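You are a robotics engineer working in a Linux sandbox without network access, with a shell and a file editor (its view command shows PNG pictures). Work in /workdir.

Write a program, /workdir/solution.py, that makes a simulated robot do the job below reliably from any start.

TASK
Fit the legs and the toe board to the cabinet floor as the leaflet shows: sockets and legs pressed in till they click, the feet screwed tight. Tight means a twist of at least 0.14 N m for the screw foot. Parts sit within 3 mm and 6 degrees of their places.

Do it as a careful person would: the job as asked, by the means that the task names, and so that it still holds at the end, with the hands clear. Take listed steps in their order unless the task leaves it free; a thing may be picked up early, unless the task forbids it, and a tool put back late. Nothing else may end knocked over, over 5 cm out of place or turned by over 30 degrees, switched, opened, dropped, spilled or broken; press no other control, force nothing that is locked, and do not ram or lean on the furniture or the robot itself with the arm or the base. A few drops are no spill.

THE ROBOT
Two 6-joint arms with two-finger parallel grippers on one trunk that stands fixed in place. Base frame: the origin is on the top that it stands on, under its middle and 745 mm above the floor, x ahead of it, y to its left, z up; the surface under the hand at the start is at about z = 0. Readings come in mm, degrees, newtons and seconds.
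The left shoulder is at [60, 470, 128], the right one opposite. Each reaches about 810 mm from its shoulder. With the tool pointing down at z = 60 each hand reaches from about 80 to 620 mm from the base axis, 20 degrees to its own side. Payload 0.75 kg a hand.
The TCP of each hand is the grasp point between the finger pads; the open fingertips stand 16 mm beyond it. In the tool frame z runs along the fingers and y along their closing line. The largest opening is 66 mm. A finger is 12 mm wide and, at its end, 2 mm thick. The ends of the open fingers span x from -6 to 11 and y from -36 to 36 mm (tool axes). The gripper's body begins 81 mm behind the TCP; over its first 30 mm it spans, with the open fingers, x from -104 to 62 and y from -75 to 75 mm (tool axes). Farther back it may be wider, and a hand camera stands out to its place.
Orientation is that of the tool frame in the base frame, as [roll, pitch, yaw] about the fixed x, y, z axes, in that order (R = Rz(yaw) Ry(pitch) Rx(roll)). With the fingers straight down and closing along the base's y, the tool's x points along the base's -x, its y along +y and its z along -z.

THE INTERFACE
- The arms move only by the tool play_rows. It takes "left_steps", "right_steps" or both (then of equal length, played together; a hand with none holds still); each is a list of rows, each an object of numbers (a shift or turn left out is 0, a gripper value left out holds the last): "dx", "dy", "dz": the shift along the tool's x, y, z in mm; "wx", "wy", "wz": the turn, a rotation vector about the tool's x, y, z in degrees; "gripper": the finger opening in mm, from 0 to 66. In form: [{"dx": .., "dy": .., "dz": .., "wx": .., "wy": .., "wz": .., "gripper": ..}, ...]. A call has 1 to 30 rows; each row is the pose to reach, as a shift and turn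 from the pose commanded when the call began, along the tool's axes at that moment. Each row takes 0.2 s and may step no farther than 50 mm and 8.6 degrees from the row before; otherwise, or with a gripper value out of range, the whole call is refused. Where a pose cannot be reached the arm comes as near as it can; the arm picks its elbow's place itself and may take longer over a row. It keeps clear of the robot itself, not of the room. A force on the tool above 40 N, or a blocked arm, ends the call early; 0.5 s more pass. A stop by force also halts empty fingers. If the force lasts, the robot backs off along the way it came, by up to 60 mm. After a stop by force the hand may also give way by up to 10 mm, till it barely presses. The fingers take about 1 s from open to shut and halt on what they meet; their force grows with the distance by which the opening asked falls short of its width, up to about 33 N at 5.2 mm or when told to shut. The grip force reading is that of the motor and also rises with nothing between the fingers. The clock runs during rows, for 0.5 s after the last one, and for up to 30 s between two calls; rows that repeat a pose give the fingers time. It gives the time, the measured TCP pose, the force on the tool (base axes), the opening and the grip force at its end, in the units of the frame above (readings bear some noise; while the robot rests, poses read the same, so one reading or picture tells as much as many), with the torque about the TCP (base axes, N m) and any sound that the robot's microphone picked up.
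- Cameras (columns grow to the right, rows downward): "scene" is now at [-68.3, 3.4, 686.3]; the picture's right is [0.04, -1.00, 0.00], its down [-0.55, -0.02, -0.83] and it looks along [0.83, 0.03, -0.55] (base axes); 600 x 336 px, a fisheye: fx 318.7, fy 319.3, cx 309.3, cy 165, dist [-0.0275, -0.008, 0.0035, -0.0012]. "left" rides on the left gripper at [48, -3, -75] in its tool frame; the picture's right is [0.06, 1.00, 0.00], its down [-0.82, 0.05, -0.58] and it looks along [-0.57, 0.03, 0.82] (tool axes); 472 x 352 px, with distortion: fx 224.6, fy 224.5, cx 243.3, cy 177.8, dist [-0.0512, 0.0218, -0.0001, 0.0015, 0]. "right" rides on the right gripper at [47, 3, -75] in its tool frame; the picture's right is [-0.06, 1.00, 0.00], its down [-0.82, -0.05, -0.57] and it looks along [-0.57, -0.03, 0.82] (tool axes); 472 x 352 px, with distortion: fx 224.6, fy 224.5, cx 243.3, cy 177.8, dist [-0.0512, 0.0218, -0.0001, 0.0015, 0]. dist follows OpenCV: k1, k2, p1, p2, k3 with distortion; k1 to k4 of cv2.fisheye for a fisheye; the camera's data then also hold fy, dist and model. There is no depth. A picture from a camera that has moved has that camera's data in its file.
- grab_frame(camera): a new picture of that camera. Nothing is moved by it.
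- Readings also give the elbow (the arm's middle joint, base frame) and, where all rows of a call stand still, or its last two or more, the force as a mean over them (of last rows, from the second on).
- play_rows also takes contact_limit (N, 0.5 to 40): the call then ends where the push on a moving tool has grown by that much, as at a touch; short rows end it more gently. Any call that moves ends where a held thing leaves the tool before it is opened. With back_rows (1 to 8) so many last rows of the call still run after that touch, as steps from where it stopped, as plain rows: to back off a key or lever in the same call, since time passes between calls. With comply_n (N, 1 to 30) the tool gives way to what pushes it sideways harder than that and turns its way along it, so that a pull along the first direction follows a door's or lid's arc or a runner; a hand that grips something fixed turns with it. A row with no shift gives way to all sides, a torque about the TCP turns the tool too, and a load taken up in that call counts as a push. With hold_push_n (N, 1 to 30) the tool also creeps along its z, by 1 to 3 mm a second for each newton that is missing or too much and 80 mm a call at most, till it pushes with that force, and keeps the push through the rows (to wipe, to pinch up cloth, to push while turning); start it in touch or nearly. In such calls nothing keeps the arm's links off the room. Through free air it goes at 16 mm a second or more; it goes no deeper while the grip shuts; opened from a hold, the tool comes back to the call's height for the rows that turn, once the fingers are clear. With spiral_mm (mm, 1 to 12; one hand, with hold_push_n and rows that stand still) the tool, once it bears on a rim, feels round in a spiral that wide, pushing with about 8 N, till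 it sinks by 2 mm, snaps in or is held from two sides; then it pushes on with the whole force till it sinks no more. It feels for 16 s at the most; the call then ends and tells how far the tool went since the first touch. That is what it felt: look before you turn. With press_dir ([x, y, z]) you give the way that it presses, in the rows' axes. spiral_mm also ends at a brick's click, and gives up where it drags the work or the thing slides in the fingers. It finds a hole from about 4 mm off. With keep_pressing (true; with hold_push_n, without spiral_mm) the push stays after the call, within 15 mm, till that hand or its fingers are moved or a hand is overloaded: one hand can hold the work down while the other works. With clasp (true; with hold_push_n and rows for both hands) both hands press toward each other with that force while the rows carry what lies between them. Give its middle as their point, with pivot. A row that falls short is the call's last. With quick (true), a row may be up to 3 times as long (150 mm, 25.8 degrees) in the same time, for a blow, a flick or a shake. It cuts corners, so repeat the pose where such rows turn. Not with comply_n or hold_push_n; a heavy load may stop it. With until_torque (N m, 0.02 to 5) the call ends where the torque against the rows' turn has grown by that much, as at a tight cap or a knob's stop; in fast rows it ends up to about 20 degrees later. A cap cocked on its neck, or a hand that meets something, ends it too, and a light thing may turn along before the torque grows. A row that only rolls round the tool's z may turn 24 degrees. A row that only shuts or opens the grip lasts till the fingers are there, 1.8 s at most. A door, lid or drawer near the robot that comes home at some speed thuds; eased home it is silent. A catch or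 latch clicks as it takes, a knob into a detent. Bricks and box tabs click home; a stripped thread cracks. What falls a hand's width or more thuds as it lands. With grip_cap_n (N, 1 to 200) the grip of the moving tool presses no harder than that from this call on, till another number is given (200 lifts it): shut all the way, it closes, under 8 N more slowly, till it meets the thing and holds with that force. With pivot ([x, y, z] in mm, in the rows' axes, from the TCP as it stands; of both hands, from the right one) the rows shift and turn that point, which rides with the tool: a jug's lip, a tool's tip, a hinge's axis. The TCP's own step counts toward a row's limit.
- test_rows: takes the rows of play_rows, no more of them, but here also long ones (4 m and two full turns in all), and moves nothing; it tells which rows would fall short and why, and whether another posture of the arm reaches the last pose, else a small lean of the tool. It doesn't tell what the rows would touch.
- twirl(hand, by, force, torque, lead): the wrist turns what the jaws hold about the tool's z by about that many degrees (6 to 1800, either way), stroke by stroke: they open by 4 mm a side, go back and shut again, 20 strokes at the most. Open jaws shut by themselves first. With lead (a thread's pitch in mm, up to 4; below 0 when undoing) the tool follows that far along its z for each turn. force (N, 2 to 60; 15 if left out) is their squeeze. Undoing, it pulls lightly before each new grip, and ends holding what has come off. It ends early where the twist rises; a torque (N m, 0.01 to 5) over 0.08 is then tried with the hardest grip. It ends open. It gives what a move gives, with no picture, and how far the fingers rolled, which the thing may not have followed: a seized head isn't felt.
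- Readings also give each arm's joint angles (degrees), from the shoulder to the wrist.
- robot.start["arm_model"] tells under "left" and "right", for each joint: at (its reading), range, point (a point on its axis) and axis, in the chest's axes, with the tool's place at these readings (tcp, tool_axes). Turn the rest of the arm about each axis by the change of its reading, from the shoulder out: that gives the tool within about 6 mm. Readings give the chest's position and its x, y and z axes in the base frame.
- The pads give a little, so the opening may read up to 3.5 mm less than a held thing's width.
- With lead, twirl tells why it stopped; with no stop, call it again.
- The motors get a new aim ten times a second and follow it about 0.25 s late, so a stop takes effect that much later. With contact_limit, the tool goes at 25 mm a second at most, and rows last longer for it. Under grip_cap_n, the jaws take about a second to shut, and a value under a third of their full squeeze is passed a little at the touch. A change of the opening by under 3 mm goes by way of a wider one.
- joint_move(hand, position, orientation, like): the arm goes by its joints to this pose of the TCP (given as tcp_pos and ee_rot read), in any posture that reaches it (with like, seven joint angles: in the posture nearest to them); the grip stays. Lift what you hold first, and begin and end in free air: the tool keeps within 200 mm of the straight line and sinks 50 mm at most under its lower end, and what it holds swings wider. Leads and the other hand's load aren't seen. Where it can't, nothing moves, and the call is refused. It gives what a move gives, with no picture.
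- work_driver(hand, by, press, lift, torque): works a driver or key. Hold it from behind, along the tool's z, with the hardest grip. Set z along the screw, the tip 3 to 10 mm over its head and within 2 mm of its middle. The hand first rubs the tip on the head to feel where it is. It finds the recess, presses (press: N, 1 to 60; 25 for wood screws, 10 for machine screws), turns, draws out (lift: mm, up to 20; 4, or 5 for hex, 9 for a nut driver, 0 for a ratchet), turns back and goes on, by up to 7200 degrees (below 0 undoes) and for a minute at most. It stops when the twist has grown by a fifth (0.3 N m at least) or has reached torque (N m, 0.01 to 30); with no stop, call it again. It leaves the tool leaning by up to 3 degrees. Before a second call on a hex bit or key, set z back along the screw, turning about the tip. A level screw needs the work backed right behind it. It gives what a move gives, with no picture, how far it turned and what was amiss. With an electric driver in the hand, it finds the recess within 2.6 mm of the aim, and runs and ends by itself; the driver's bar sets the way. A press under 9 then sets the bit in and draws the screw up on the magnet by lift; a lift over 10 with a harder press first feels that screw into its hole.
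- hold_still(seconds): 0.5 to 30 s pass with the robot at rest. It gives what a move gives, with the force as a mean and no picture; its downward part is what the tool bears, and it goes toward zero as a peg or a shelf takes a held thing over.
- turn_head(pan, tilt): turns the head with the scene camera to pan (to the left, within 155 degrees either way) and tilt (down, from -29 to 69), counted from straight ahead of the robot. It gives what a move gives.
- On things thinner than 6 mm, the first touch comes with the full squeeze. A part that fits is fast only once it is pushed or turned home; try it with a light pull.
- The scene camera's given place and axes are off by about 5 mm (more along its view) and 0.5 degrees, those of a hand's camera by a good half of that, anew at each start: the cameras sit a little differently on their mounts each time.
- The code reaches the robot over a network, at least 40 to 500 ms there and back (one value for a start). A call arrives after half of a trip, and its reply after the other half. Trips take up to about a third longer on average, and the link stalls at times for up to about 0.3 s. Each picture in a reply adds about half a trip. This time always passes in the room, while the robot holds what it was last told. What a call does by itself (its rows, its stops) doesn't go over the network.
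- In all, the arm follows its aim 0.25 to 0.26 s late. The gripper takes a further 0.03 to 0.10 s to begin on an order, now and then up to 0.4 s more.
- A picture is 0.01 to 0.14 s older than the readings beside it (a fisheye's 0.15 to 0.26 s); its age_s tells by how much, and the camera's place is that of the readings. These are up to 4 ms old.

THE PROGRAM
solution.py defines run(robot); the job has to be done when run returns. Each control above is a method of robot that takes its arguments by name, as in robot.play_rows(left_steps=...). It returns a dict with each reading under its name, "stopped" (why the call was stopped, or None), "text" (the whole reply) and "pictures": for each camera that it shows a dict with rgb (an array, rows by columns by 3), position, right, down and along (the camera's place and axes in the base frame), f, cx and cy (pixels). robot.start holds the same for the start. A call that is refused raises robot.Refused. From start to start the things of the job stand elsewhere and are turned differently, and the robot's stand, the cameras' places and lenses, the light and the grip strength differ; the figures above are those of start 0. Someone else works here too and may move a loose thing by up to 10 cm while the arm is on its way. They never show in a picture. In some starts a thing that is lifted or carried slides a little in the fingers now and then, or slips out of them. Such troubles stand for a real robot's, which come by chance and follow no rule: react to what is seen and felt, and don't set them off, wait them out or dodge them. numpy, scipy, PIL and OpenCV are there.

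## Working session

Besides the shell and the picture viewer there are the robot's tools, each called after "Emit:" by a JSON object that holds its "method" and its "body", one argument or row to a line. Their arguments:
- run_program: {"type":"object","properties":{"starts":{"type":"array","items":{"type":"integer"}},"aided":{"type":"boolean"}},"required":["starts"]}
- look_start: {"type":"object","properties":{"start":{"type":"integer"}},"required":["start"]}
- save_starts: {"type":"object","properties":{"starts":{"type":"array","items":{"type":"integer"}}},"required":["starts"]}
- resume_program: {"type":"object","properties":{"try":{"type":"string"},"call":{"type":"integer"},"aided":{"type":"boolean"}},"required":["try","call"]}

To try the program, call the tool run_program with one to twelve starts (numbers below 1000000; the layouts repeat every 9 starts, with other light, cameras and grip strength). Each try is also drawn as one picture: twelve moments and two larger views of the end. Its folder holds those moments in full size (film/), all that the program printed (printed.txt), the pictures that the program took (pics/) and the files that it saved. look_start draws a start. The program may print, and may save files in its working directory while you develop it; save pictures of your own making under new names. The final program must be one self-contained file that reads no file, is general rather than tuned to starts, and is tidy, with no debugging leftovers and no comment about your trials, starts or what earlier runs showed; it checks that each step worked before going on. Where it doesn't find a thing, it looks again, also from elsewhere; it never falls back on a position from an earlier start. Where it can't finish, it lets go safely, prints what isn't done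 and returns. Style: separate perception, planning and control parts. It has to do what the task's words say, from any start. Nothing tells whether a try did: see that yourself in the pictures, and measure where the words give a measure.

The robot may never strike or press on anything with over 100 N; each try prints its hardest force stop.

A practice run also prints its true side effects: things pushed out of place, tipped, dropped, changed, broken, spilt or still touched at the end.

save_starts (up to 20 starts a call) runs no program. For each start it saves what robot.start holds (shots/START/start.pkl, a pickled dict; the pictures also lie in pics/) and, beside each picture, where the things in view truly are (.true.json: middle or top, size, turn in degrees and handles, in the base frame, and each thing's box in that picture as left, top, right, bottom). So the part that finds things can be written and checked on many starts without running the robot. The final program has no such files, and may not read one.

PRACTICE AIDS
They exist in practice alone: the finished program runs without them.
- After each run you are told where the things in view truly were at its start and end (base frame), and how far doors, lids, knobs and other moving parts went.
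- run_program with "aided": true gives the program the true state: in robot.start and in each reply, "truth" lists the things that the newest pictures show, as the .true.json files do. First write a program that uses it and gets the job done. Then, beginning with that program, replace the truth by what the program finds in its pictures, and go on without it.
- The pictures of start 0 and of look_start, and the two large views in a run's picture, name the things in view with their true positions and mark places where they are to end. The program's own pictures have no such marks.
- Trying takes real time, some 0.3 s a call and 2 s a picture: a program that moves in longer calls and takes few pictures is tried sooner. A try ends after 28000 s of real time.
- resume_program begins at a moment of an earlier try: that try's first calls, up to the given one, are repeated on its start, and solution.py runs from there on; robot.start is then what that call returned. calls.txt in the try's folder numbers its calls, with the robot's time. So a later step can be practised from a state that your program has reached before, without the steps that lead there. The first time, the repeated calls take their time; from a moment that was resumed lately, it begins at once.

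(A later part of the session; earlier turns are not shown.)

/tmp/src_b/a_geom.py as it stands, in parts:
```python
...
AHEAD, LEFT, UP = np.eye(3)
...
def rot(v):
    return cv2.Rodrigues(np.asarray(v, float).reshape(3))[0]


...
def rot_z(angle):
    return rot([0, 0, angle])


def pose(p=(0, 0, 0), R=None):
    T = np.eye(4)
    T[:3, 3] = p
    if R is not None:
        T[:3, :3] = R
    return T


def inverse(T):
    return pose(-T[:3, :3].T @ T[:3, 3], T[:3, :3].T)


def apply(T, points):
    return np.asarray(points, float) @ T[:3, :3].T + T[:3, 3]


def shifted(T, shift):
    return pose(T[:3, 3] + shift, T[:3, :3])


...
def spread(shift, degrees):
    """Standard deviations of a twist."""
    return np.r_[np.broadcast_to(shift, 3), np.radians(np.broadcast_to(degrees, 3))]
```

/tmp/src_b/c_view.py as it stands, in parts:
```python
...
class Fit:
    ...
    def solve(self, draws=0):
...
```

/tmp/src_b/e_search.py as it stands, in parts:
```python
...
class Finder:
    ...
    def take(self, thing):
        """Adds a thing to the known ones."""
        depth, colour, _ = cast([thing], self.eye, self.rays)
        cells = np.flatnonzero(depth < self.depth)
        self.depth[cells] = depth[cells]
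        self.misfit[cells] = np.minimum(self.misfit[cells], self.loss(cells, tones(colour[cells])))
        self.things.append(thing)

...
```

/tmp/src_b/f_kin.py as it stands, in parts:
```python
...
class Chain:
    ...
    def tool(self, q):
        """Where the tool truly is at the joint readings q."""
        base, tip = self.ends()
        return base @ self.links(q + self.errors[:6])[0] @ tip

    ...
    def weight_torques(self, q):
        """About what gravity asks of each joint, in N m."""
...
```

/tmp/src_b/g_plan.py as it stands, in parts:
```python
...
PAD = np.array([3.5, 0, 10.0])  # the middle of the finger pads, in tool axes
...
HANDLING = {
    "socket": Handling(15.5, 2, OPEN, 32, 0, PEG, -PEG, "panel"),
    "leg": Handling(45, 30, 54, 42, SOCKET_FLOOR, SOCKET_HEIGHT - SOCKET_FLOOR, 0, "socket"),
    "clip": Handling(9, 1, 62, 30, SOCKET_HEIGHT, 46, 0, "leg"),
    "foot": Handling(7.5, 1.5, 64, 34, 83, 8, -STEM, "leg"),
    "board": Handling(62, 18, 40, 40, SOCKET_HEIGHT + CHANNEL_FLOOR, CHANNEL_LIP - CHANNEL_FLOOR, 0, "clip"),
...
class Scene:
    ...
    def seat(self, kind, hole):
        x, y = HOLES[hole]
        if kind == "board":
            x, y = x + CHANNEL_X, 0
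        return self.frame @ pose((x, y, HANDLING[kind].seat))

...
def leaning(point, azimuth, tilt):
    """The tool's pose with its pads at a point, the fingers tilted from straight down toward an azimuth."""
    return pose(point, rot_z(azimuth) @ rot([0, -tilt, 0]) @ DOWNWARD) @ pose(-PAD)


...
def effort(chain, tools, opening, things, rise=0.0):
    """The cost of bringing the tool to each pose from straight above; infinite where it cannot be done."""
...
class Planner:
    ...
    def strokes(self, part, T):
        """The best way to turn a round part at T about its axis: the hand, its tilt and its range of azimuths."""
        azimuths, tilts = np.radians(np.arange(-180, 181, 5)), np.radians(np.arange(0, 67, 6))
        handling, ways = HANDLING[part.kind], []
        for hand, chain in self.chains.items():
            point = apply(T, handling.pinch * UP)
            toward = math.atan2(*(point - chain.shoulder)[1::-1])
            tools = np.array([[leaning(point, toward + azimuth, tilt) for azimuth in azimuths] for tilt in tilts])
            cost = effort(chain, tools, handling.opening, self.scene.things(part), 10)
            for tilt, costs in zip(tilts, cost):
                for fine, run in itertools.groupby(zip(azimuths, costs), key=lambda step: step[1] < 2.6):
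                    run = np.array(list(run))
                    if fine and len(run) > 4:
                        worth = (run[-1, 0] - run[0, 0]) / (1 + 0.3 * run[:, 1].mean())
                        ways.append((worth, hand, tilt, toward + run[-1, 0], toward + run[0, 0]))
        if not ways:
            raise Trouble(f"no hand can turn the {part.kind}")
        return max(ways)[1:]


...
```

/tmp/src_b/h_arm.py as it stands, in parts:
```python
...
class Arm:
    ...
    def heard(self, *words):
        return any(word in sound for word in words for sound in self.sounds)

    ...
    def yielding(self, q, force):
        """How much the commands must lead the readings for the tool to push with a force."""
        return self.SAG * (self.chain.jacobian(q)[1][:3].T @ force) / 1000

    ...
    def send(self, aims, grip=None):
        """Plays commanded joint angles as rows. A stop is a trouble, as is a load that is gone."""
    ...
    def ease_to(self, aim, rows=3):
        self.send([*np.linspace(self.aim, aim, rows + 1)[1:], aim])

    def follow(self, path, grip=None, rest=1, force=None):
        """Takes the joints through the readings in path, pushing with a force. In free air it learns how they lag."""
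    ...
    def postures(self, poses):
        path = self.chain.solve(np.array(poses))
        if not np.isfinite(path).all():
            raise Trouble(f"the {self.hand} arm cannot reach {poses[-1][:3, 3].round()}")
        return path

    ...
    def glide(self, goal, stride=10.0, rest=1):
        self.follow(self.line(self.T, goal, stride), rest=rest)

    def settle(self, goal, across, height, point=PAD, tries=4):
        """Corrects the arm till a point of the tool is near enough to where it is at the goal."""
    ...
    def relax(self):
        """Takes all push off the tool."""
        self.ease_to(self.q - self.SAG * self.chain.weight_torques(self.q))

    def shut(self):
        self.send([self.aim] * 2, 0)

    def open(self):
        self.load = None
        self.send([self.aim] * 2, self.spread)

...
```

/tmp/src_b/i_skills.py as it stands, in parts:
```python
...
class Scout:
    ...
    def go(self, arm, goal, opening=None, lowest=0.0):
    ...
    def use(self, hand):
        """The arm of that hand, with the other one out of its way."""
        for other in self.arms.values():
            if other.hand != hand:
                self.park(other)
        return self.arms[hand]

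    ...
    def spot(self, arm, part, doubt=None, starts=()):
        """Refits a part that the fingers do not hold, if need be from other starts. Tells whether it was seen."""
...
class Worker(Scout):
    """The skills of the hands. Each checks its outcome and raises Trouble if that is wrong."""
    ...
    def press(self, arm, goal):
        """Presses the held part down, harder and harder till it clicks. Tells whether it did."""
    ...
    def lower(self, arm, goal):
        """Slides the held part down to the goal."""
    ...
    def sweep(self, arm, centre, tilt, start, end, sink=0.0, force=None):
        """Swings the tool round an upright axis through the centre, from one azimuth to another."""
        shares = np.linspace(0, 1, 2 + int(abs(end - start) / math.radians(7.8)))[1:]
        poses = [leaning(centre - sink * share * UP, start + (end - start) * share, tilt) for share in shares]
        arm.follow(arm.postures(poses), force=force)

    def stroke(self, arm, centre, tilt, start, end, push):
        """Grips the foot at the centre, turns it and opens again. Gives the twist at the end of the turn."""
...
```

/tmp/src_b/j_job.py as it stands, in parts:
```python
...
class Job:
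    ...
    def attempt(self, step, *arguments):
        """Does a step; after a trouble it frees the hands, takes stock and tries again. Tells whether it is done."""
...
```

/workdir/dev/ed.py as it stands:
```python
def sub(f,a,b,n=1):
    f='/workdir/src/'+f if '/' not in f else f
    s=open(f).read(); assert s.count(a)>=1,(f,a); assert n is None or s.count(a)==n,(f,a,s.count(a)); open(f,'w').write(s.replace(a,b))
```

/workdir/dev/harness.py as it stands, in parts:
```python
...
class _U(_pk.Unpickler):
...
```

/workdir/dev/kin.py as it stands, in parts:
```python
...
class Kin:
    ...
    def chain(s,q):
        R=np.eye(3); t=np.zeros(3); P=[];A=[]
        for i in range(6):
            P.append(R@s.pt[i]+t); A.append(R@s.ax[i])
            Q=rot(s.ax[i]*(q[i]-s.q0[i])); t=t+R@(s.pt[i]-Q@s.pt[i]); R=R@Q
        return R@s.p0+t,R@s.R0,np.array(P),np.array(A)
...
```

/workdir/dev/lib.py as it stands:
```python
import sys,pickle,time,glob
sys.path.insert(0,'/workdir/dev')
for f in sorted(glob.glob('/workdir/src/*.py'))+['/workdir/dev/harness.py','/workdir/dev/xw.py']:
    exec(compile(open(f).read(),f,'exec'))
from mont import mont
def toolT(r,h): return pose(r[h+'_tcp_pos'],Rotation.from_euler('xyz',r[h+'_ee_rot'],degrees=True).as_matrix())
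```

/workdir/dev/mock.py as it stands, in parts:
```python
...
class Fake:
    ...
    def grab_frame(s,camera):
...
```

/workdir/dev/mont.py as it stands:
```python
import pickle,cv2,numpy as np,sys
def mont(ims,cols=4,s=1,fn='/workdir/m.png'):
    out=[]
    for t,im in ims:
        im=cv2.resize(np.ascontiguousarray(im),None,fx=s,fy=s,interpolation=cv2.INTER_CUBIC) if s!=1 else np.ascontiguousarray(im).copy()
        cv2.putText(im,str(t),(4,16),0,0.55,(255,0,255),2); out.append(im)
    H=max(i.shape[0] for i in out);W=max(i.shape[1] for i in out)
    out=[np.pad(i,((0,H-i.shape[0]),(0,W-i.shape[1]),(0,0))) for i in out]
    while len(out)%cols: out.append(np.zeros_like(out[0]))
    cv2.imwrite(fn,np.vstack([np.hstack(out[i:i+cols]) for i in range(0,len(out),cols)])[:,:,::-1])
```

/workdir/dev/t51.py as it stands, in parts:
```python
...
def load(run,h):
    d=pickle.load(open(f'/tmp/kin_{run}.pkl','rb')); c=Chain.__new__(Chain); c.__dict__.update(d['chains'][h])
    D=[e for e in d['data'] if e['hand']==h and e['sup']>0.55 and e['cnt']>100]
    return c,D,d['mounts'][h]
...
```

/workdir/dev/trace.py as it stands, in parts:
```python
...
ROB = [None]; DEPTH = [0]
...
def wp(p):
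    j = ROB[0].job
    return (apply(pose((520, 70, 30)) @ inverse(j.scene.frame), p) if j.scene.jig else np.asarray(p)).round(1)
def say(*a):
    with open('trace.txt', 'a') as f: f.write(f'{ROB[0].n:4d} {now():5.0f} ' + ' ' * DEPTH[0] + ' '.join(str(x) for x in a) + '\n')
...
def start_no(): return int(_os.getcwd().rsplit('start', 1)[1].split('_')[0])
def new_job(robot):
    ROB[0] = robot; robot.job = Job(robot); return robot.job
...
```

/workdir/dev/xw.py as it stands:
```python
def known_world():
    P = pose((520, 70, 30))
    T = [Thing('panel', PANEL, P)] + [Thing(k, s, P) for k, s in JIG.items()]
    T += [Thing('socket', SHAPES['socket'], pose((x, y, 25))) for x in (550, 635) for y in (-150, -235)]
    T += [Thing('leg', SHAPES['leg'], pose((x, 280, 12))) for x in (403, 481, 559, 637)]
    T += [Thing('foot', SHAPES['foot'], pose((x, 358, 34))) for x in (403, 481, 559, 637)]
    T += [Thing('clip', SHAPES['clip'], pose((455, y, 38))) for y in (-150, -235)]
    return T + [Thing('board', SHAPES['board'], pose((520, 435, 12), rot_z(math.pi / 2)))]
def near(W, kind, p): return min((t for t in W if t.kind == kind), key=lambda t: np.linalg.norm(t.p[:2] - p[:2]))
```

```bash
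cd /workdir/dev; export OMP_NUM_THREADS=1 OPENBLAS_NUM_THREADS=1; cat > t54.py <<'E'
exec(open('lib.py').read())
import copy
run,h,a,b=sys.argv[1],sys.argv[2],int(sys.argv[3]),int(sys.argv[4])
log=pickle.load(open(f'/workdir/runs/{run}/log.pkl','rb'))
fs=sorted(glob.glob(f'/workdir/runs/{run}/state_*.pkl'),key=lambda f:(lambda n:(n>a,abs(n-a)))(int(f.split('_')[-1][:-4])))
with open(fs[0],'rb') as f:
    u=_U(f); u.robot=None; n0,job=u.load()
arm=job.worker.arms[h]; B=pose((520,70,30))@inverse(job.scene.frame); print(fs[0], 'bias',np.degrees(arm.bias).round(2).tolist())
c0=copy.copy(arm.chain); c0.errors=np.zeros(18); C=c0.tool(arm.aim)
for n,name,k,r in log:
    if n>n0 and h+'_tcp_pos' in r:
        arm.load=None; arm.take(r); rows=k.get(h+'_steps',[]); path=[]
        for s in rows: path.append(C@pose((s['dx'],s['dy'],s['dz']),rot(np.radians([s['wx'],s['wy'],s['wz']]))))
        if path: C=path[-1]
        if a<=n<=b:
            aim=c0.solve(C); lead=np.degrees(aim-arm.q+arm.SAG*c0.weight_torques(arm.q))
            print(n,len(rows),'pad',apply(B,apply(arm.T,PAD)).round(1),'q',np.degrees(arm.q).round(0),'lead-sag',lead.round(2),'F',arm.force,r.get('heard') or '')
            if len(sys.argv)>5 and n==int(sys.argv[5]):
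                for P in path: print('     ',np.degrees(c0.solve(P)).round(1),apply(B,apply(arm.chain.tool(c0.solve(P)),PAD)).round(1))
E
python3 t54.py 017_start302 left 474 490 478
```

```text
/workdir/runs/017_start302/state_471.pkl bias [[0.05, 0.13, -0.24, -0.22, -0.23, -0.04], [0.11, -0.11, -0.03, 0.06, -0.11, 0.09]]
474 5 pad [605.3 176.3 120.4] q [ 16.  38.  61.  44.  60. -76.] lead-sag [-0.11  0.9   0.31 -0.03  0.13  0.23] F [-1.3 -0.2  3.1] 
475 4 pad [603.9 176.6 109.3] q [ 15.  54.  34.  45.  84. -83.] lead-sag [-0.2  -0.38  0.45  0.26 -0.39 -0.53] F [ 5.8 -1.4  0.8] 
476 19 pad [605.8 176.2 120.9] q [ 41.  47.  44. -38.  76.  80.] lead-sag [ 0.1   0.94 -0.1  -0.11  0.31  0.14] F [-12.   11.4  -1.4] 
477 2 pad [606.1 175.4 121.4] q [ 41.  48.  43. -38.  77.  80.] lead-sag [ 0.03  0.65  0.5  -0.02 -0.01  0.18] F [-3.6  2.   2.3] 
478 19 pad [609.6 174.5 129.8] q [ 15.  52.  33.  46.  83. -85.] lead-sag [-0.04  1.61  1.31 -1.09  0.76  1.37] F [-7.  -0.7  6.5] 
      [ 40.   40.2  53.6 -38.1  67.7  77.2] [605.5 176.8 139.4]
      [ 39.2  36.   61.4 -37.6  59.7  73. ] [605.4 176.9 138.7]
      [ 38.1  32.5  67.6 -36.5  52.2  67.6] [605.4 177.  138.1]
      [ 36.8  29.7  72.6 -34.4  45.1  60.8] [605.4 177.2 137.6]
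      [ 35.1  27.4  76.6 -30.9  38.6  52.3] [605.3 177.3 137.1]
      [ 33.3  25.6  79.6 -25.2  32.9  41.4] [605.3 177.4 136.7]
      [ 31.3  24.4  81.7 -16.7  28.4  27.6] [605.2 177.4 136.4]
      [29.1 23.8 82.8 -5.3 25.7 10.8] [605.2 177.5 136.2]
      [26.9 23.7 83.   7.7 25.3 -7.6] [605.2 177.5 136.1]
      [ 24.7  25.8  81.7  19.8  27.5 -25.2] [606.4 176.7 122. ]
      [ 22.7  26.8  80.   29.3  31.4 -40.1] [606.4 176.7 122.1]
      [ 20.8  28.4  77.3  35.8  36.8 -51.8] [606.4 176.9 122.2]
      [ 19.1  30.6  73.7  40.   43.1 -61.1] [606.5 177.  122.3]
      [ 17.6  33.3  69.   42.5  50.  -68.3] [606.5 177.2 122.4]
      [ 16.5  36.5  63.2  43.8  57.3 -74.1] [606.5 177.4 122.5]
      [ 15.6  40.5  56.1  44.5  65.1 -78.7] [606.5 177.5 122.5]
      [ 15.   45.4  47.   44.8  73.6 -82.2] [606.5 177.7 122.6]
      [ 14.6  52.2  34.1  45.   83.3 -84. ] [606.4 177.9 122.7]
      [ 14.6  52.2  34.1  45.   83.3 -84. ] [606.4 177.9 122.7]
479 4 pad [607.7 173.5 129.1] q [ 15.  53.  32.  45.  84. -84.] lead-sag [-0.24 -0.58  1.23  0.45 -1.05 -1.45] F [-15.3   3.6  -4.6] pop
480 2 pad [610.8 173.7 126.5] q [ 15.  53.  33.  46.  83. -85.] lead-sag [-0.05 -0.63  0.6   0.01  0.03 -0.08] F [ 6.8 -1.5 -1.8] 
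481 20 pad [605.8 175.7 119. ] q [ 41.  48.  43. -38.  77.  80.] lead-sag [ 0.09  0.44  0.75 -0.22 -0.27  0.37] F [-11.5  10.2  -2.3] 
482 2 pad [606.2 175.7 119.7] q [ 41.  48.  43. -38.  77.  80.] lead-sag [ 0.11  0.26  1.24 -0.25 -0.54  0.5 ] F [-5.7  5.   0.4] 
483 19 pad [608.3 177.  122. ] q [ 14.  52.  35.  46.  82. -86.] lead-sag [ 0.13  1.77 -0.18 -0.99  1.07  1.72] F [-10.2   1.5   1.8] 
484 4 pad [608.1 176.5 119.1] q [ 15.  53.  34.  45.  83. -85.] lead-sag [-0.09 -0.7   0.91  0.18 -0.55 -0.83] F [18.2 -4.1  2.7] 
485 2 pad [608.5 176.5 116.5] q [ 15.  52.  35.  46.  82. -86.] lead-sag [-0.07 -0.66  0.3   0.1  -0.05 -0.13] F [ 8.  -2.1 -0.8] 
486 20 pad [605.6 176.5 118.2] q [ 41.  47.  44. -38.  76.  80.] lead-sag [ 0.13  0.78  0.08 -0.14  0.07  0.46] F [-11.6  10.1  -1. ] 
487 2 pad [605.8 176.4 118. ] q [ 41.  48.  44. -38.  76.  80.] lead-sag [ 0.13  0.75  0.1  -0.14  0.1   0.37] F [-3.5  3.3  1.4] 
488 19 pad [609.3 176.4 123. ] q [ 14.  52.  34.  46.  82. -86.] lead-sag [ 0.17  1.34  0.93 -1.23  0.61  1.9 ] F [-9.2  0.6  3.8] 
489 4 pad [608.  175.6 125.5] q [ 15.  52.  34.  46.  83. -85.] lead-sag [-0.19 -0.17  0.96  0.33 -0.79 -1.11] F [-16.3   4.8  -4.7] 
490 2 pad [610.  175.  123.5] q [ 15.  53.  34.  46.  82. -86.] lead-sag [-0.12 -0.27  0.6   0.02 -0.03 -0.05] F [-8.3  2.3 -2.8] 
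```

```bash
cd /workdir/dev; export OMP_NUM_THREADS=1 OPENBLAS_NUM_THREADS=1; ls ../runs/017_start302/ | grep state | tr '\n' ' '; cat > t55.py <<'E'
exec(open('lib.py').read())
with open('/workdir/runs/017_start302/'+sys.argv[1],'rb') as f:
    u=_U(f); u.robot=None; n0,job=u.load()
scene=job.scene; azimuths=np.radians(np.arange(-180,181,5))
for hole in (3,2,1,0):
  T=scene.seat('foot',hole); h=HANDLING['foot']; point=apply(T,(h.pinch-4)*UP)
  for hand,chain in job.planner.chains.items():
    toward=math.atan2(*(point-chain.shoulder)[1::-1])
    for tilt in range(0,73,6):
        tools=np.array([leaning(point,toward+a,math.radians(tilt)) for a in azimuths])
        things=[t for t in scene.things() if not(t.kind=='foot' and np.linalg.norm(t.p-T[:3,3])<20)]
        cost=effort(chain,tools,h.opening,things,10); q=np.degrees(chain.solve(tools)); o=[]
        for lim in (31,42,50,58):
            ok=(cost<2.6)&(q[:,2]>lim); runs=[[a for a,_ in r] for f,r in itertools.groupby(zip(np.degrees(azimuths).round().astype(int),ok),key=lambda s:s[1]) if f]
            o.append(max(runs,key=len)[::max(1,len(max(runs,key=len))-1)] if runs else None)
        if any(o) and (hole>1 or tilt in(0,18,36)): print(hole,hand,tilt,*[f'{r[0]}..{r[-1]}' if r else '-' for r in o],'maxfold %.0f'%np.nanmax(q[:,2]),'minpitch %.0f'%np.nanmin(np.where(cost<2.6,q[:,4],np.nan)))
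E
python3 t55.py state_273.pkl 2>&1 || true
```

```text
state_115.pkl state_135.pkl state_152.pkl state_172.pkl state_188.pkl state_205.pkl state_236.pkl state_255.pkl state_272.pkl state_365.pkl state_383.pkl state_451.pkl state_471.pkl state_556.pkl state_61.pkl state_625.pkl state_677.pkl state_729.pkl state_789.pkl state_842.pkl state_858.pkl state_873.pkl state_892.pkl state_894.pkl state_896.pkl state_898.pkl state_900.pkl state_902.pkl state_94.pkl Traceback (most recent call last):
  File "/workdir/dev/t55.py", line 2, in <module>
    with open('/workdir/runs/017_start302/'+sys.argv[1],'rb') as f:
         ~~~~^^^^^^^^^^^^^^^^^^^^^^^^^^^^^^^^^^^^^^^^^^^^^^^^
FileNotFoundError: [Errno 2] No such file or directory: '/workdir/runs/017_start302/state_273.pkl'
```

```bash
cd /workdir/dev; export OMP_NUM_THREADS=1 OPENBLAS_NUM_THREADS=1; python3 t55.py state_272.pkl; grep -m3 -A0 "stroke>" ../runs/017_start287/trace.txt; grep "stroke>" ../runs/017_start287/trace.txt | awk '{print $4,$5,$6,$7,$8}' | uniq -c | head -20
```

```text
3 right 42 -20..20 -10..10 - - maxfold 45 minpitch 46
3 right 48 -30..35 -25..25 -15..15 - maxfold 56 minpitch 34
3 right 54 -40..40 -35..35 -25..30 -15..20 maxfold 64 minpitch 22
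3 right 60 15..45 -40..-15 -35..-15 -25..-15 maxfold 70 minpitch 22
3 right 66 15..45 15..40 15..40 15..30 maxfold 75 minpitch 19
3 right 72 15..50 15..45 15..40 15..35 maxfold 79 minpitch 21
3 left 48 -5..5 - - - maxfold 35 minpitch 38
3 left 54 -20..20 -15..15 - - maxfold 48 minpitch 25
3 left 60 -30..-15 -25..-15 -15..-15 - maxfold 56 minpitch 22
3 left 66 -35..-20 -30..-20 -25..-20 - maxfold 62 minpitch 22
3 left 72 -35..-20 -35..-20 -30..-20 -20..-20 maxfold 67 minpitch 21
2 left 18 -40..40 -25..25 - - maxfold 47 minpitch 69
2 left 24 -55..55 -45..45 -35..35 -10..10 maxfold 59 minpitch 57
2 left 30 -60..60 -55..55 -45..45 -35..35 maxfold 68 minpitch 45
2 left 36 -65..65 -60..60 -55..55 -45..45 maxfold 76 minpitch 35
2 left 42 -70..70 -65..65 -60..60 -50..50 maxfold 83 minpitch 24
2 left 48 -70..-15 -65..-15 -60..-15 -55..-15 maxfold 89 minpitch 21
2 left 54 -70..-20 -70..-20 -65..-20 -60..-20 maxfold 95 minpitch 21
2 left 60 -75..-20 -70..-20 -65..-20 -60..-20 maxfold 99 minpitch 19
2 left 66 -75..-20 -70..-20 -65..-20 -60..-20 maxfold 103 minpitch 22
2 left 72 -75..-20 -70..-20 -65..-20 -65..-20 maxfold 106 minpitch 28
1 right 18 -45..45 -30..30 - - maxfold 49 minpitch 73
1 right 36 -65..65 -60..60 -55..55 -45..45 maxfold 77 minpitch 39
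1 left 36 -45..45 -40..40 -35..30 -20..20 maxfold 63 minpitch 41
0 left 0 -160..165 -160..165 -160..165 -160..165 maxfold 69 minpitch 78
0 left 18 -160..165 -150..150 -130..130 -110..110 maxfold 89 minpitch 52
0 left 36 -120..120 -115..115 -105..105 -100..100 maxfold 107 minpitch 24
 293   505   stroke> [54. 79. -1. 80.] push 4.0 twist 0.27 miss [ 0.4 -0.8 -0.1] []
--
 298   516   stroke> [54. 79. -1. 80.] push 4.0 twist 0.31 miss [ 1.7 -0.2 -0.1] []
--
 303   526   stroke> [54. 79. -1. 80.] push 4.0 twist 0.34 miss [ 1.8  0.9 -0.3] []
     13 [54. 79. -1. 80.] push
     10 [54. 59. -1. 60.] push
      7 [ 42. 117. -23. 140.]
      4 [ 42. 37. -23. 60.]
      8 [ 42. 27. -93. 120.]
      1 [ 42. -13. -93. 80.]
      3 [ 42. -33. -93. 60.]
      3 [ 0. 125. -200. 325.]
      1 [ 0. -135. -200. 65.]
      3 [ 0. -140. -200. 60.]
```

```bash
cd /workdir/dev; cat > /tmp/e1.py <<'E'
import sys; sys.path.insert(0,'/workdir/dev')
from ed import sub
sub('i_skills.py','''        """Swings the tool round an upright axis through the centre, from one azimuth to another."""
        shares = np.linspace(0, 1, 2 + int(abs(end - start) / math.radians(7.8)))[1:]
        poses = [leaning(centre - sink * share * UP, start + (end - start) * share, tilt) for share in shares]
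        arm.follow(arm.postures(poses), force=force)
''','''        """Swings the tool round an upright axis through the centre, so slowly that the heavy joints keep up."""
        shares = np.linspace(0, 1, 100)
        path = arm.postures([leaning(centre - sink * share * UP, start + (end - start) * share, tilt) for share in shares])
        pace = np.abs(np.diff(path[:, :3], axis=0)).max(1) / math.radians(4.0 if force is None else 2.0)
        rows = np.cumsum(np.r_[0, np.maximum(pace, abs(end - start) * shares[1] / math.radians(7.8))])
        count = math.ceil(rows[-1] + 1e-6)
        arm.follow(path[np.searchsorted(rows, np.r_[1:count, count - 0.3, count] * rows[-1] / count - 1e-9)], force=force)
''')
sub('g_plan.py','''            cost = effort(chain, tools, handling.opening, self.scene.things(part), 10)
''','''            cost = effort(chain, tools, handling.opening, self.scene.things(part), 10)
            cost[~(chain.solve(tools)[..., 2] > chain.bend + math.radians(35))] = np.inf
''')
E
python3 /tmp/e1.py; cat > x13.py <<'E'

def probe(arm, label):
    r = ROB[0]; r.grab_frame(camera='scene')
    c = wp(apply(arm.T, PAD))
    d = [(t['name'].split()[-1][:3], t['centre'], t['yaw'], t['tilt']) for t in r.truth if np.hypot(*(np.array(t['centre']) - c)[:2]) < 25 or 'floor' in t['name'] or 'panel' in t['name']]
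    say(label, 'pad', c, 'F', arm.force, 'M', arm.moment, arm.sounds, d)
def force_at(arm, G, force):
    q = arm.postures([G])[0]
    arm.ease_to(q - arm.SAG * arm.chain.weight_torques(q) + arm.yielding(q, np.array(force, float)), 4)
_sweep = Worker.sweep
def sweep(s, arm, centre, tilt, start, end, sink=0.0, force=None):
    _sweep(s, arm, centre, tilt, start, end, sink, force)
    if force is not None: probe(arm, f'swept {-force[2]:.0f} {np.degrees(end - start):.0f}')
Worker.sweep = sweep
def main(robot):
    job = new_job(robot); robot.spy = 0; robot.limit = 640
    n = start_no() // 9 - 57; w = job.worker
    job.attempt(job.prepare)
    hole = (3, 2, 3, 2, 1, 3)[n % 6]
    for k in ('socket', 'leg'): job.attempt(job.fit, k, hole)
    if n % 6 < 5: job.attempt(job.tighten, 'foot', hole)
    else: job.attempt(job.fit, 'foot', hole)
    kind = 'foot'
    part = job.scene.fitted[kind, hole]; seat = job.scene.seat(kind, hole)
    hand, tilt, start, end = job.planner.strokes(part, part.T)
    arm = w.use(hand); centre = apply(part.T, HANDLING[kind].pinch * UP); az = (start + end) / 2
    G = leaning(centre, az, tilt)
    w.go(arm, shifted(G, 35 * UP), 60); w.spot(arm, part, spread(1, (1, 1, 0))); centre = apply(part.T, HANDLING[kind].pinch * UP); G = leaning(centre, az, tilt)
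    arm.glide(G, 6); arm.settle(G, 1.3, 1.8)
    if n % 6 == 5:
        for i in range(5):
            w.sweep(arm, centre, tilt, az if i == 0 else end, start); w.stroke(arm, centre, tilt, start, end, 4.0)
        w.sweep(arm, centre, tilt, end, az); arm.settle(G, 1.3, 1.8)
    arm.shut(); arm.sounds = []; G = arm.T; probe(arm, f'gripped {hand} {np.degrees([tilt, az])}')
    d = rot_z(az) @ (LEFT if n % 4 < 2 else -AHEAD); push = 4 if n >= 6 else 20
    for f in (7, 10, 13, 16, 19, 22, 25, 29, 33, 38):
        force_at(arm, G, f * d - push * UP); probe(arm, f'side {f} {push} {np.round(d, 1)}')
        if arm.heard('pop'): break
    arm.relax(); force_at(arm, G, (0, 0, 0)); probe(arm, 'relaxed')
    if arm.heard('pop'):
        for h in (30, 45, 80):
            arm.sounds = []
            arm.glide(shifted(G, h * UP), 4, rest=2); arm.settle(shifted(G, h * UP), 1.0, 2.0); probe(arm, f'lift {h}')
            if h > 40: arm.send([arm.aim] * 10)
            arm.glide(shifted(G, 26 * UP), 4); arm.settle(shifted(G, 26 * UP), 1.0, 2.0); probe(arm, 'ready')
            w.lower(arm, G); probe(arm, 'lowered')
            w.press(arm, G); probe(arm, 'pressed'); arm.relax()
            if arm.heard('snap'): break
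    arm.open(); arm.glide(shifted(G, 35 * UP)); probe(arm, 'end')
E
cd /workdir; ./mk.sh dev/x13.py; cd dev; export OMP_NUM_THREADS=1 OPENBLAS_NUM_THREADS=1; sed -n 1,200p mock.py | head -150
```

```text
"""usage: mock.py extra.py start [slip spec]; runs in /tmp/mock/000_startN"""
import sys,os,pickle,glob,time
d=f'/tmp/mock/000_start{sys.argv[2]}'; os.makedirs(d,exist_ok=True); [os.remove(f) for f in glob.glob(d+'/*')]
for f in sorted(glob.glob('/workdir/src/*.py'))+['/workdir/dev/harness.py','/workdir/dev/trace.py','/workdir/dev/xw.py',sys.argv[1]]:
    exec(compile(open(f).read(),f,'exec'))
os.chdir(d)
NAMES={'socket':'leg socket','leg':'cabinet leg','foot':'screw foot','clip':'toe clip','board':'short toe board'}
class Fake:
    class Refused(Exception): pass
    def __init__(s,seed,events):
        s.start=pickle.load(open('/workdir/shots/0/start.pkl','rb')); s.rng=np.random.default_rng(seed); s.t=0; s.events=events; s.carry=0
        s.W=known_world()+[Thing('easel',SHAPES['easel'],pose((177,{6:187,8:172}.get(seed%9,25),0)))]
        s.a={h:Arm(s,h) for h in ('left','right')}; s.true={h:Chain(s.start,h) for h in s.a}; s.held={h:None for h in s.a}; s.fixed=set()
        for h,a in s.a.items(): s.true[h].errors=s.rng.normal(size=18)*Chain.FIRST_DOUBT*np.r_[np.ones(12)*0.5,np.zeros(6)]
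        s.head=(2.1,33.5); s.start['pictures']={k:dict(v) for k,v in s.start['pictures'].items()}
    def reply(s,stopped=None,heard=None):
        r={'stopped':stopped,'time_s':s.t,'text':''}
        if heard: r['heard']=heard
        for h,a in s.a.items():
            T=a.chain.links(a.q)[0]
            r.update({h+'_grip_width':round(a.opening,1),h+'_wrist_force':[0,0,0],h+'_moment':[0,0,0.15*bool(s.held[h] and getattr(s.held[h][0],'down',0)>=8.5)],h+'_tcp_pos':T[:3,3].round(1).tolist(),
              h+'_ee_rot':Rotation.from_matrix(T[:3,:3]).as_euler('xyz',degrees=True).round(1).tolist(),h+'_joint angles':np.insert(np.degrees(a.q*a.signs),2,0).round(1).tolist()})
        return r
    def floor(s,th):
        """lowest origin z, and whether that is a seat"""
        for hx,hy in HOLES:
            c=np.array([520+hx+(CHANNEL_X if th.kind=='board' else 0),70+(0 if th.kind=='board' else hy)]); H=HANDLING[th.kind]; s.c=c; off=np.linalg.norm(th.p[:2]-c)
            if off<2.5 or off<8 and th.p[2]<30+H.seat+H.entry-3 or th in s.fixed and off<60: return 30+H.seat-getattr(th,'down',0),True
            if off<10: return 30+H.seat+H.entry,False
        top,i=tops_under(s.W[:8],th.p[None,:2]); nest=NESTS.get(th.kind,('',0))
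        return top[0]+(nest[1] if s.W[i[0]].kind==nest[0] and th.T[2,2]>0.95 else stand_height(th.kind,th.T[:3,:3])),False
    def drop(s,h,rest=None,shift=(0,0),yaw=0):
        th=s.held[h][0]; s.held[h]=None
        if rest is not None:
            th.T=pose(th.p+[*shift,0],attitude(rest,yaw)); top=tops_under(s.W[:8],th.middle[None,:2])[0][0]; th.T[2,3]=top+stand_height(th.kind,th.T[:3,:3]); return
        z,seat=s.floor(th)
        if th.T[2,2]>0.97: th.T=pose(th.p,swing(th.T[:3,2],UP)@th.T[:3,:3])
        th.T[2,3]=z
        if seat: s.fixed.add(th)
        elif th.kind=='clip' and th.T[2,2]>0.99: th.T=th.T@TIPPING['clip']
    def play_rows(s,**k):
        h='left' if 'left_steps' in k else 'right'; a=s.a[h]; rows=k[h+'_steps']; O=a.chain.links(a.aim)[0]; heard=None; prev=O; assert 0<len(rows)<=30
        for n,r in enumerate(rows):
            T=O@pose([r['dx'],r['dy'],r['dz']],rot(np.radians([r['wx'],r['wy'],r['wz']]))); g=gap(T,prev); prev=T
            if np.linalg.norm(g[:3])>50 or np.degrees(np.linalg.norm(g[3:]))>8.6: raise s.Refused('row too long')
            a.aim=a.chain.solve(T); assert np.isfinite(a.aim).all(); s.t+=0.2
            load=a.chain.weight_torques(a.aim); play=(a.PLAY+a.PLAY_UNDER_LOAD*np.abs(load))*s.rng.uniform(0.8,1.2,6); eq=a.aim+a.SAG*load
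            a.q=np.clip(a.q,eq-play,eq+play); tool=s.true[h].tool(a.q)
            if s.held[h]:
                th,H=s.held[h]; old=th.T; th.T=tool@H; z,seat=s.floor(th)
                if th in s.fixed and th.kind=='foot':
                    th.down=min(8.5,getattr(th,'down',0)-wrap(yaw_of(th.T)-yaw_of(old))/2/math.pi*2.83); th.T[2,3]=113-th.down
                    a.q=s.true[h].solve(th.T@inverse(H))
                elif th.p[2]<z:
                    if seat and z-th.p[2]>8 and th.kind in('socket','leg') and th not in s.fixed: heard='snap'; s.fixed.add(th)
                    a.q=s.true[h].solve(shifted(tool,(z-th.p[2])*UP)); th.T[2,3]=z
                if seat and th.kind!='board' and th.p[2]<30+HANDLING[th.kind].seat+HANDLING[th.kind].entry-3:
                    d=np.r_[s.c-th.p[:2],0]; d*=max(0,1-0.7/(1e-9+np.linalg.norm(d))); th.T=pose(th.p+d,swing(th.T[:3,2],UP)@th.T[:3,:3]); a.q=s.true[h].solve(th.T@inverse(H))
                    if th.kind=='foot' and abs(yaw_of(th.T)-yaw_of(old))>0.01 and getattr(th,'down',0)>=8.5:
                        for c in s.W:
                            if c.kind=='clip' and np.linalg.norm(c.p[:2]-th.p[:2])<5: c.T=c.T@pose(R=rot_z(-0.04))
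                ev=s.events.get(s.carry)
                if ev and np.linalg.norm(th.p-s.origin)>ev[0]:
                    del s.events[s.carry]
                    if ev[1]=='slide': s.held[h]=(th,nudged(H,np.array(ev[2])))
                    else: s.drop(h,*ev[1:]); a.opening=0; a.aim=a.q.copy(); print('DROPPED',th.kind,th.p); return s.reply('the held thing left the tool')
                others=[t for t in s.W if t is not th]; tool=s.true[h].tool(a.q)
            else: others=s.W
            m,rad=arm_balls(s.true[h],a.q,a.opening); c=clearance(m,rad,others)
            if c<-2 and not getattr(s,'warned',0)>s.t-3: print('   COLLISION',h,round(float(c),1),[t.kind for t in others if clearance(m,rad,[t])<-2],tool[:3,3]); s.warned=s.t
            if 'gripper' in r:
                if r['gripper']<5 and not s.held[h]:
                    ys=np.linspace(-33,33,67); width=lambda t:(t.distance(apply(tool,PAD+ys[:,None]*LEFT))<0.5).sum()
                    c=sorted([t for t in s.W[8:-1] if t.distance(apply(tool,PAD))<1],key=lambda t:-width(t)); a.opening=0; s.t+=1
                    if c:
                        th=c[0]; H=inverse(tool)@th.T; ys=np.linspace(-33,33,67); ins=ys[th.distance(apply(tool,PAD+ys[:,None]*LEFT))<0.5]; H[1,3]-=ins.mean(); s.held[h]=(th,H); a.opening=np.ptp(ins)-1; s.origin=th.p.copy(); s.carry+=th not in s.fixed
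                elif r['gripper']>=5:
                    if s.held[h]: s.drop(h); s.t+=1
                    a.opening=r['gripper']
        s.t+=0.8; return s.reply(heard=heard)
    def joint_move(s,hand,position,orientation,like):
        a=s.a[hand]; a.aim=a.chain.solve(pose(position,Rotation.from_euler('xyz',orientation,degrees=True).as_matrix())); s.t+=1; return s.reply()
    def turn_head(s,pan,tilt): s.head=(pan,tilt); s.t+=1; return s.reply()
    def hold_still(s,seconds): s.t+=seconds; return s.reply()
    def grab_frame(s,camera):
        p=dict(s.start['pictures'][camera]); s.t+=0.4
        if camera=='scene':
            R=rot_z(math.radians(s.head[0]))@rot([0,math.radians(s.head[1]),0])@np.array([[0,0,1],[-1,0,0],[0,-1,0.]]); C=pose(p['position'],R); true=nudged(C,np.r_[3,-4,2,0.005,-0.006,0.004])
        else: a=s.a[camera]; C=a.chain.links(a.q)[0]@a.read_mount; true=s.true[camera].tool(a.q)@a.read_mount
        p.update(position=C[:3,3],right=C[:3,0],down=C[:3,1],along=C[:3,2]); v=View(p); v.T=true
        k=1 if camera=='scene' else 2; u,w=np.meshgrid(np.arange(0,v.width,k)+(k-1)/2,np.arange(0,v.height,k)+(k-1)/2)
        _,c,i=cast(s.W,true[:3,3],v.rays(np.stack([u,w],-1))); c[i<0]=(110,85,60); im=cv2.resize(c.reshape(*u.shape,3),(v.width,v.height))
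        if camera!='scene':
            for pts,_ in finger_lines(a.opening,slice(None)): cv2.fillPoly(im,[np.round(v.pixels(apply(inverse(a.read_mount),pts))*16).astype(np.int32)],(46,45,46),cv2.LINE_AA,4)
        p['rgb']=np.clip(im+s.rng.normal(size=im.shape)*2,0,255).astype(np.uint8)
        return {'pictures':{camera:p},'truth':[dict(name=NAMES[t.kind],centre=t.middle.round().tolist(),yaw=round(math.degrees(yaw_of(t.T))),tilt=round(math.degrees(lean_of(t.T)))) for t in s.W[8:-1]]}
F=Fake(int(sys.argv[2]),eval(sys.argv[3]) if len(sys.argv)>3 else {})
run(F)
print('END',[(t.kind[:2],*t.p.round().astype(int).tolist()) for t in F.W[8:-1]])
```

```bash
cd /workdir/dev; export OMP_NUM_THREADS=1 OPENBLAS_NUM_THREADS=1; (python3 mock.py /workdir/dev/x13.py 513 | tail -5 & python3 mock.py /workdir/dev/x13.py 559 | tail -5; wait); tail -12 /tmp/mock/000_start513/trace.txt | cut -c1-200; grep -c swept /tmp/mock/000_start513/trace.txt;  grep swept /tmp/mock/000_start513/trace.txt | tail -3 | cut -c1-200
```

```text
cpu 15 time 258.1999999999975 calls 139
END [('so', 550, -150, 25), ('so', 550, -235, 25), ('so', 604, -35, 30), ('so', 635, -235, 25), ('le', 403, 280, 12), ('le', 481, 280, 12), ('le', 605, -34, 34), ('le', 637, 280, 12), ('fo', 605, -35, 111), ('fo', 481, 358, 34), ('fo', 559, 358, 34), ('fo', 637, 358, 34), ('cl', 455, -150, 38), ('cl', 455, -235, 38), ('bo', 520, 435, 12)]
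cpu 22 time 511.1999999999896 calls 245
END [('so', 550, -150, 25), ('so', 550, -235, 25), ('so', 604, -35, 30), ('so', 635, -235, 25), ('le', 403, 280, 12), ('le', 481, 280, 12), ('le', 605, -34, 34), ('le', 637, 280, 12), ('fo', 605, -36, 105), ('fo', 481, 358, 34), ('fo', 559, 358, 34), ('fo', 637, 358, 34), ('cl', 455, -150, 38), ('cl', 455, -235, 38), ('bo', 520, 435, 12)]
 221   483 side 7 20 [-0.6  0.8  0. ] pad [604.4 -35.1 111.2] F [0 0 0] M [0. 0. 0.] [] [('soc', [604.0, -35.0, 38.0], 20, 0), ('leg', [605.0, -34.0, 68.0], -110, 0), ('foo', [604.0, -35.0, 102.0], 42
 223   485 side 10 20 [-0.6  0.8  0. ] pad [604.5 -34.9 111.2] F [0 0 0] M [0. 0. 0.] [] [('soc', [604.0, -35.0, 38.0], 20, 0), ('leg', [605.0, -34.0, 68.0], -110, 0), ('foo', [604.0, -35.0, 102.0], 4
 225   488 side 13 20 [-0.6  0.8  0. ] pad [604.4 -35.  111.2] F [0 0 0] M [0. 0. 0.] [] [('soc', [604.0, -35.0, 38.0], 20, 0), ('leg', [605.0, -34.0, 68.0], -110, 0), ('foo', [604.0, -35.0, 102.0], 4
 227   490 side 16 20 [-0.6  0.8  0. ] pad [604.5 -34.9 111.2] F [0 0 0] M [0. 0. 0.] [] [('soc', [604.0, -35.0, 38.0], 20, 0), ('leg', [605.0, -34.0, 68.0], -110, 0), ('foo', [604.0, -35.0, 102.0], 4
 229   492 side 19 20 [-0.6  0.8  0. ] pad [604.6 -34.9 111.2] F [0 0 0] M [0. 0. 0.] [] [('soc', [604.0, -35.0, 38.0], 20, 0), ('leg', [605.0, -34.0, 68.0], -110, 0), ('foo', [604.0, -35.0, 102.0], 4
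 231   494 side 22 20 [-0.6  0.8  0. ] pad [604.5 -34.8 111.2] F [0 0 0] M [0. 0. 0.] [] [('soc', [604.0, -35.0, 38.0], 20, 0), ('leg', [605.0, -34.0, 68.0], -110, 0), ('foo', [604.0, -35.0, 102.0], 4
 233   496 side 25 20 [-0.6  0.8  0. ] pad [604.6 -34.9 111.2] F [0 0 0] M [0. 0. 0.] [] [('soc', [604.0, -35.0, 38.0], 20, 0), ('leg', [605.0, -34.0, 68.0], -110, 0), ('foo', [604.0, -35.0, 102.0], 4
 235   499 side 29 20 [-0.6  0.8  0. ] pad [604.5 -34.8 111.3] F [0 0 0] M [0. 0. 0.] [] [('soc', [604.0, -35.0, 38.0], 20, 0), ('leg', [605.0, -34.0, 68.0], -110, 0), ('foo', [604.0, -35.0, 102.0], 4
 237   501 side 33 20 [-0.6  0.8  0. ] pad [552.6   6.4 111.3] F [0 0 0] M [0. 0. 0.] [] [('foo', [552.0, 6.0, 102.0], 46, 6)]
 239   503 side 38 20 [-0.6  0.8  0. ] pad [545.4  13.2 111.3] F [0 0 0] M [0. 0. 0.] [] [('foo', [544.0, 13.0, 102.0], 47, 6)]
 242   507 relaxed pad [605.3 -35.8 111.1] F [0 0 0] M [0. 0. 0.] [] [('soc', [604.0, -35.0, 38.0], 20, 0), ('leg', [605.0, -34.0, 68.0], -110, 0), ('foo', [605.0, -36.0, 102.0], 41, 0)]
 245   511 end pad [604.4 -35.7 146.4] F [0 0 0] M [0. 0. 0.] [] [('soc', [604.0, -35.0, 38.0], 20, 0), ('leg', [605.0, -34.0, 68.0], -110, 0), ('foo', [605.0, -36.0, 102.0], 41, 0)]
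21
 196   435    swept 22 -60 pad [605.  -35.1 110.6] F [0 0 0] M [0.   0.   0.15] ['snap'] [('soc', [604.0, -35.0, 38.0], 20, 0), ('leg', [605.0, -34.0, 68.0], -110, 0), ('foo', [604.0, -35.0, 102.0], 1
 203   451    swept 22 -60 pad [605.1 -34.9 112.1] F [0 0 0] M [0. 0. 0.] ['snap'] [('soc', [604.0, -35.0, 38.0], 20, 0), ('leg', [605.0, -34.0, 68.0], -110, 0), ('foo', [604.0, -35.0, 102.0], 103, 0)
 210   467    swept 22 -60 pad [605.  -35.2 111.3] F [0 0 0] M [0. 0. 0.] ['snap'] [('soc', [604.0, -35.0, 38.0], 20, 0), ('leg', [605.0, -34.0, 68.0], -110, 0), ('foo', [604.0, -35.0, 102.0], 42, 0)]
```

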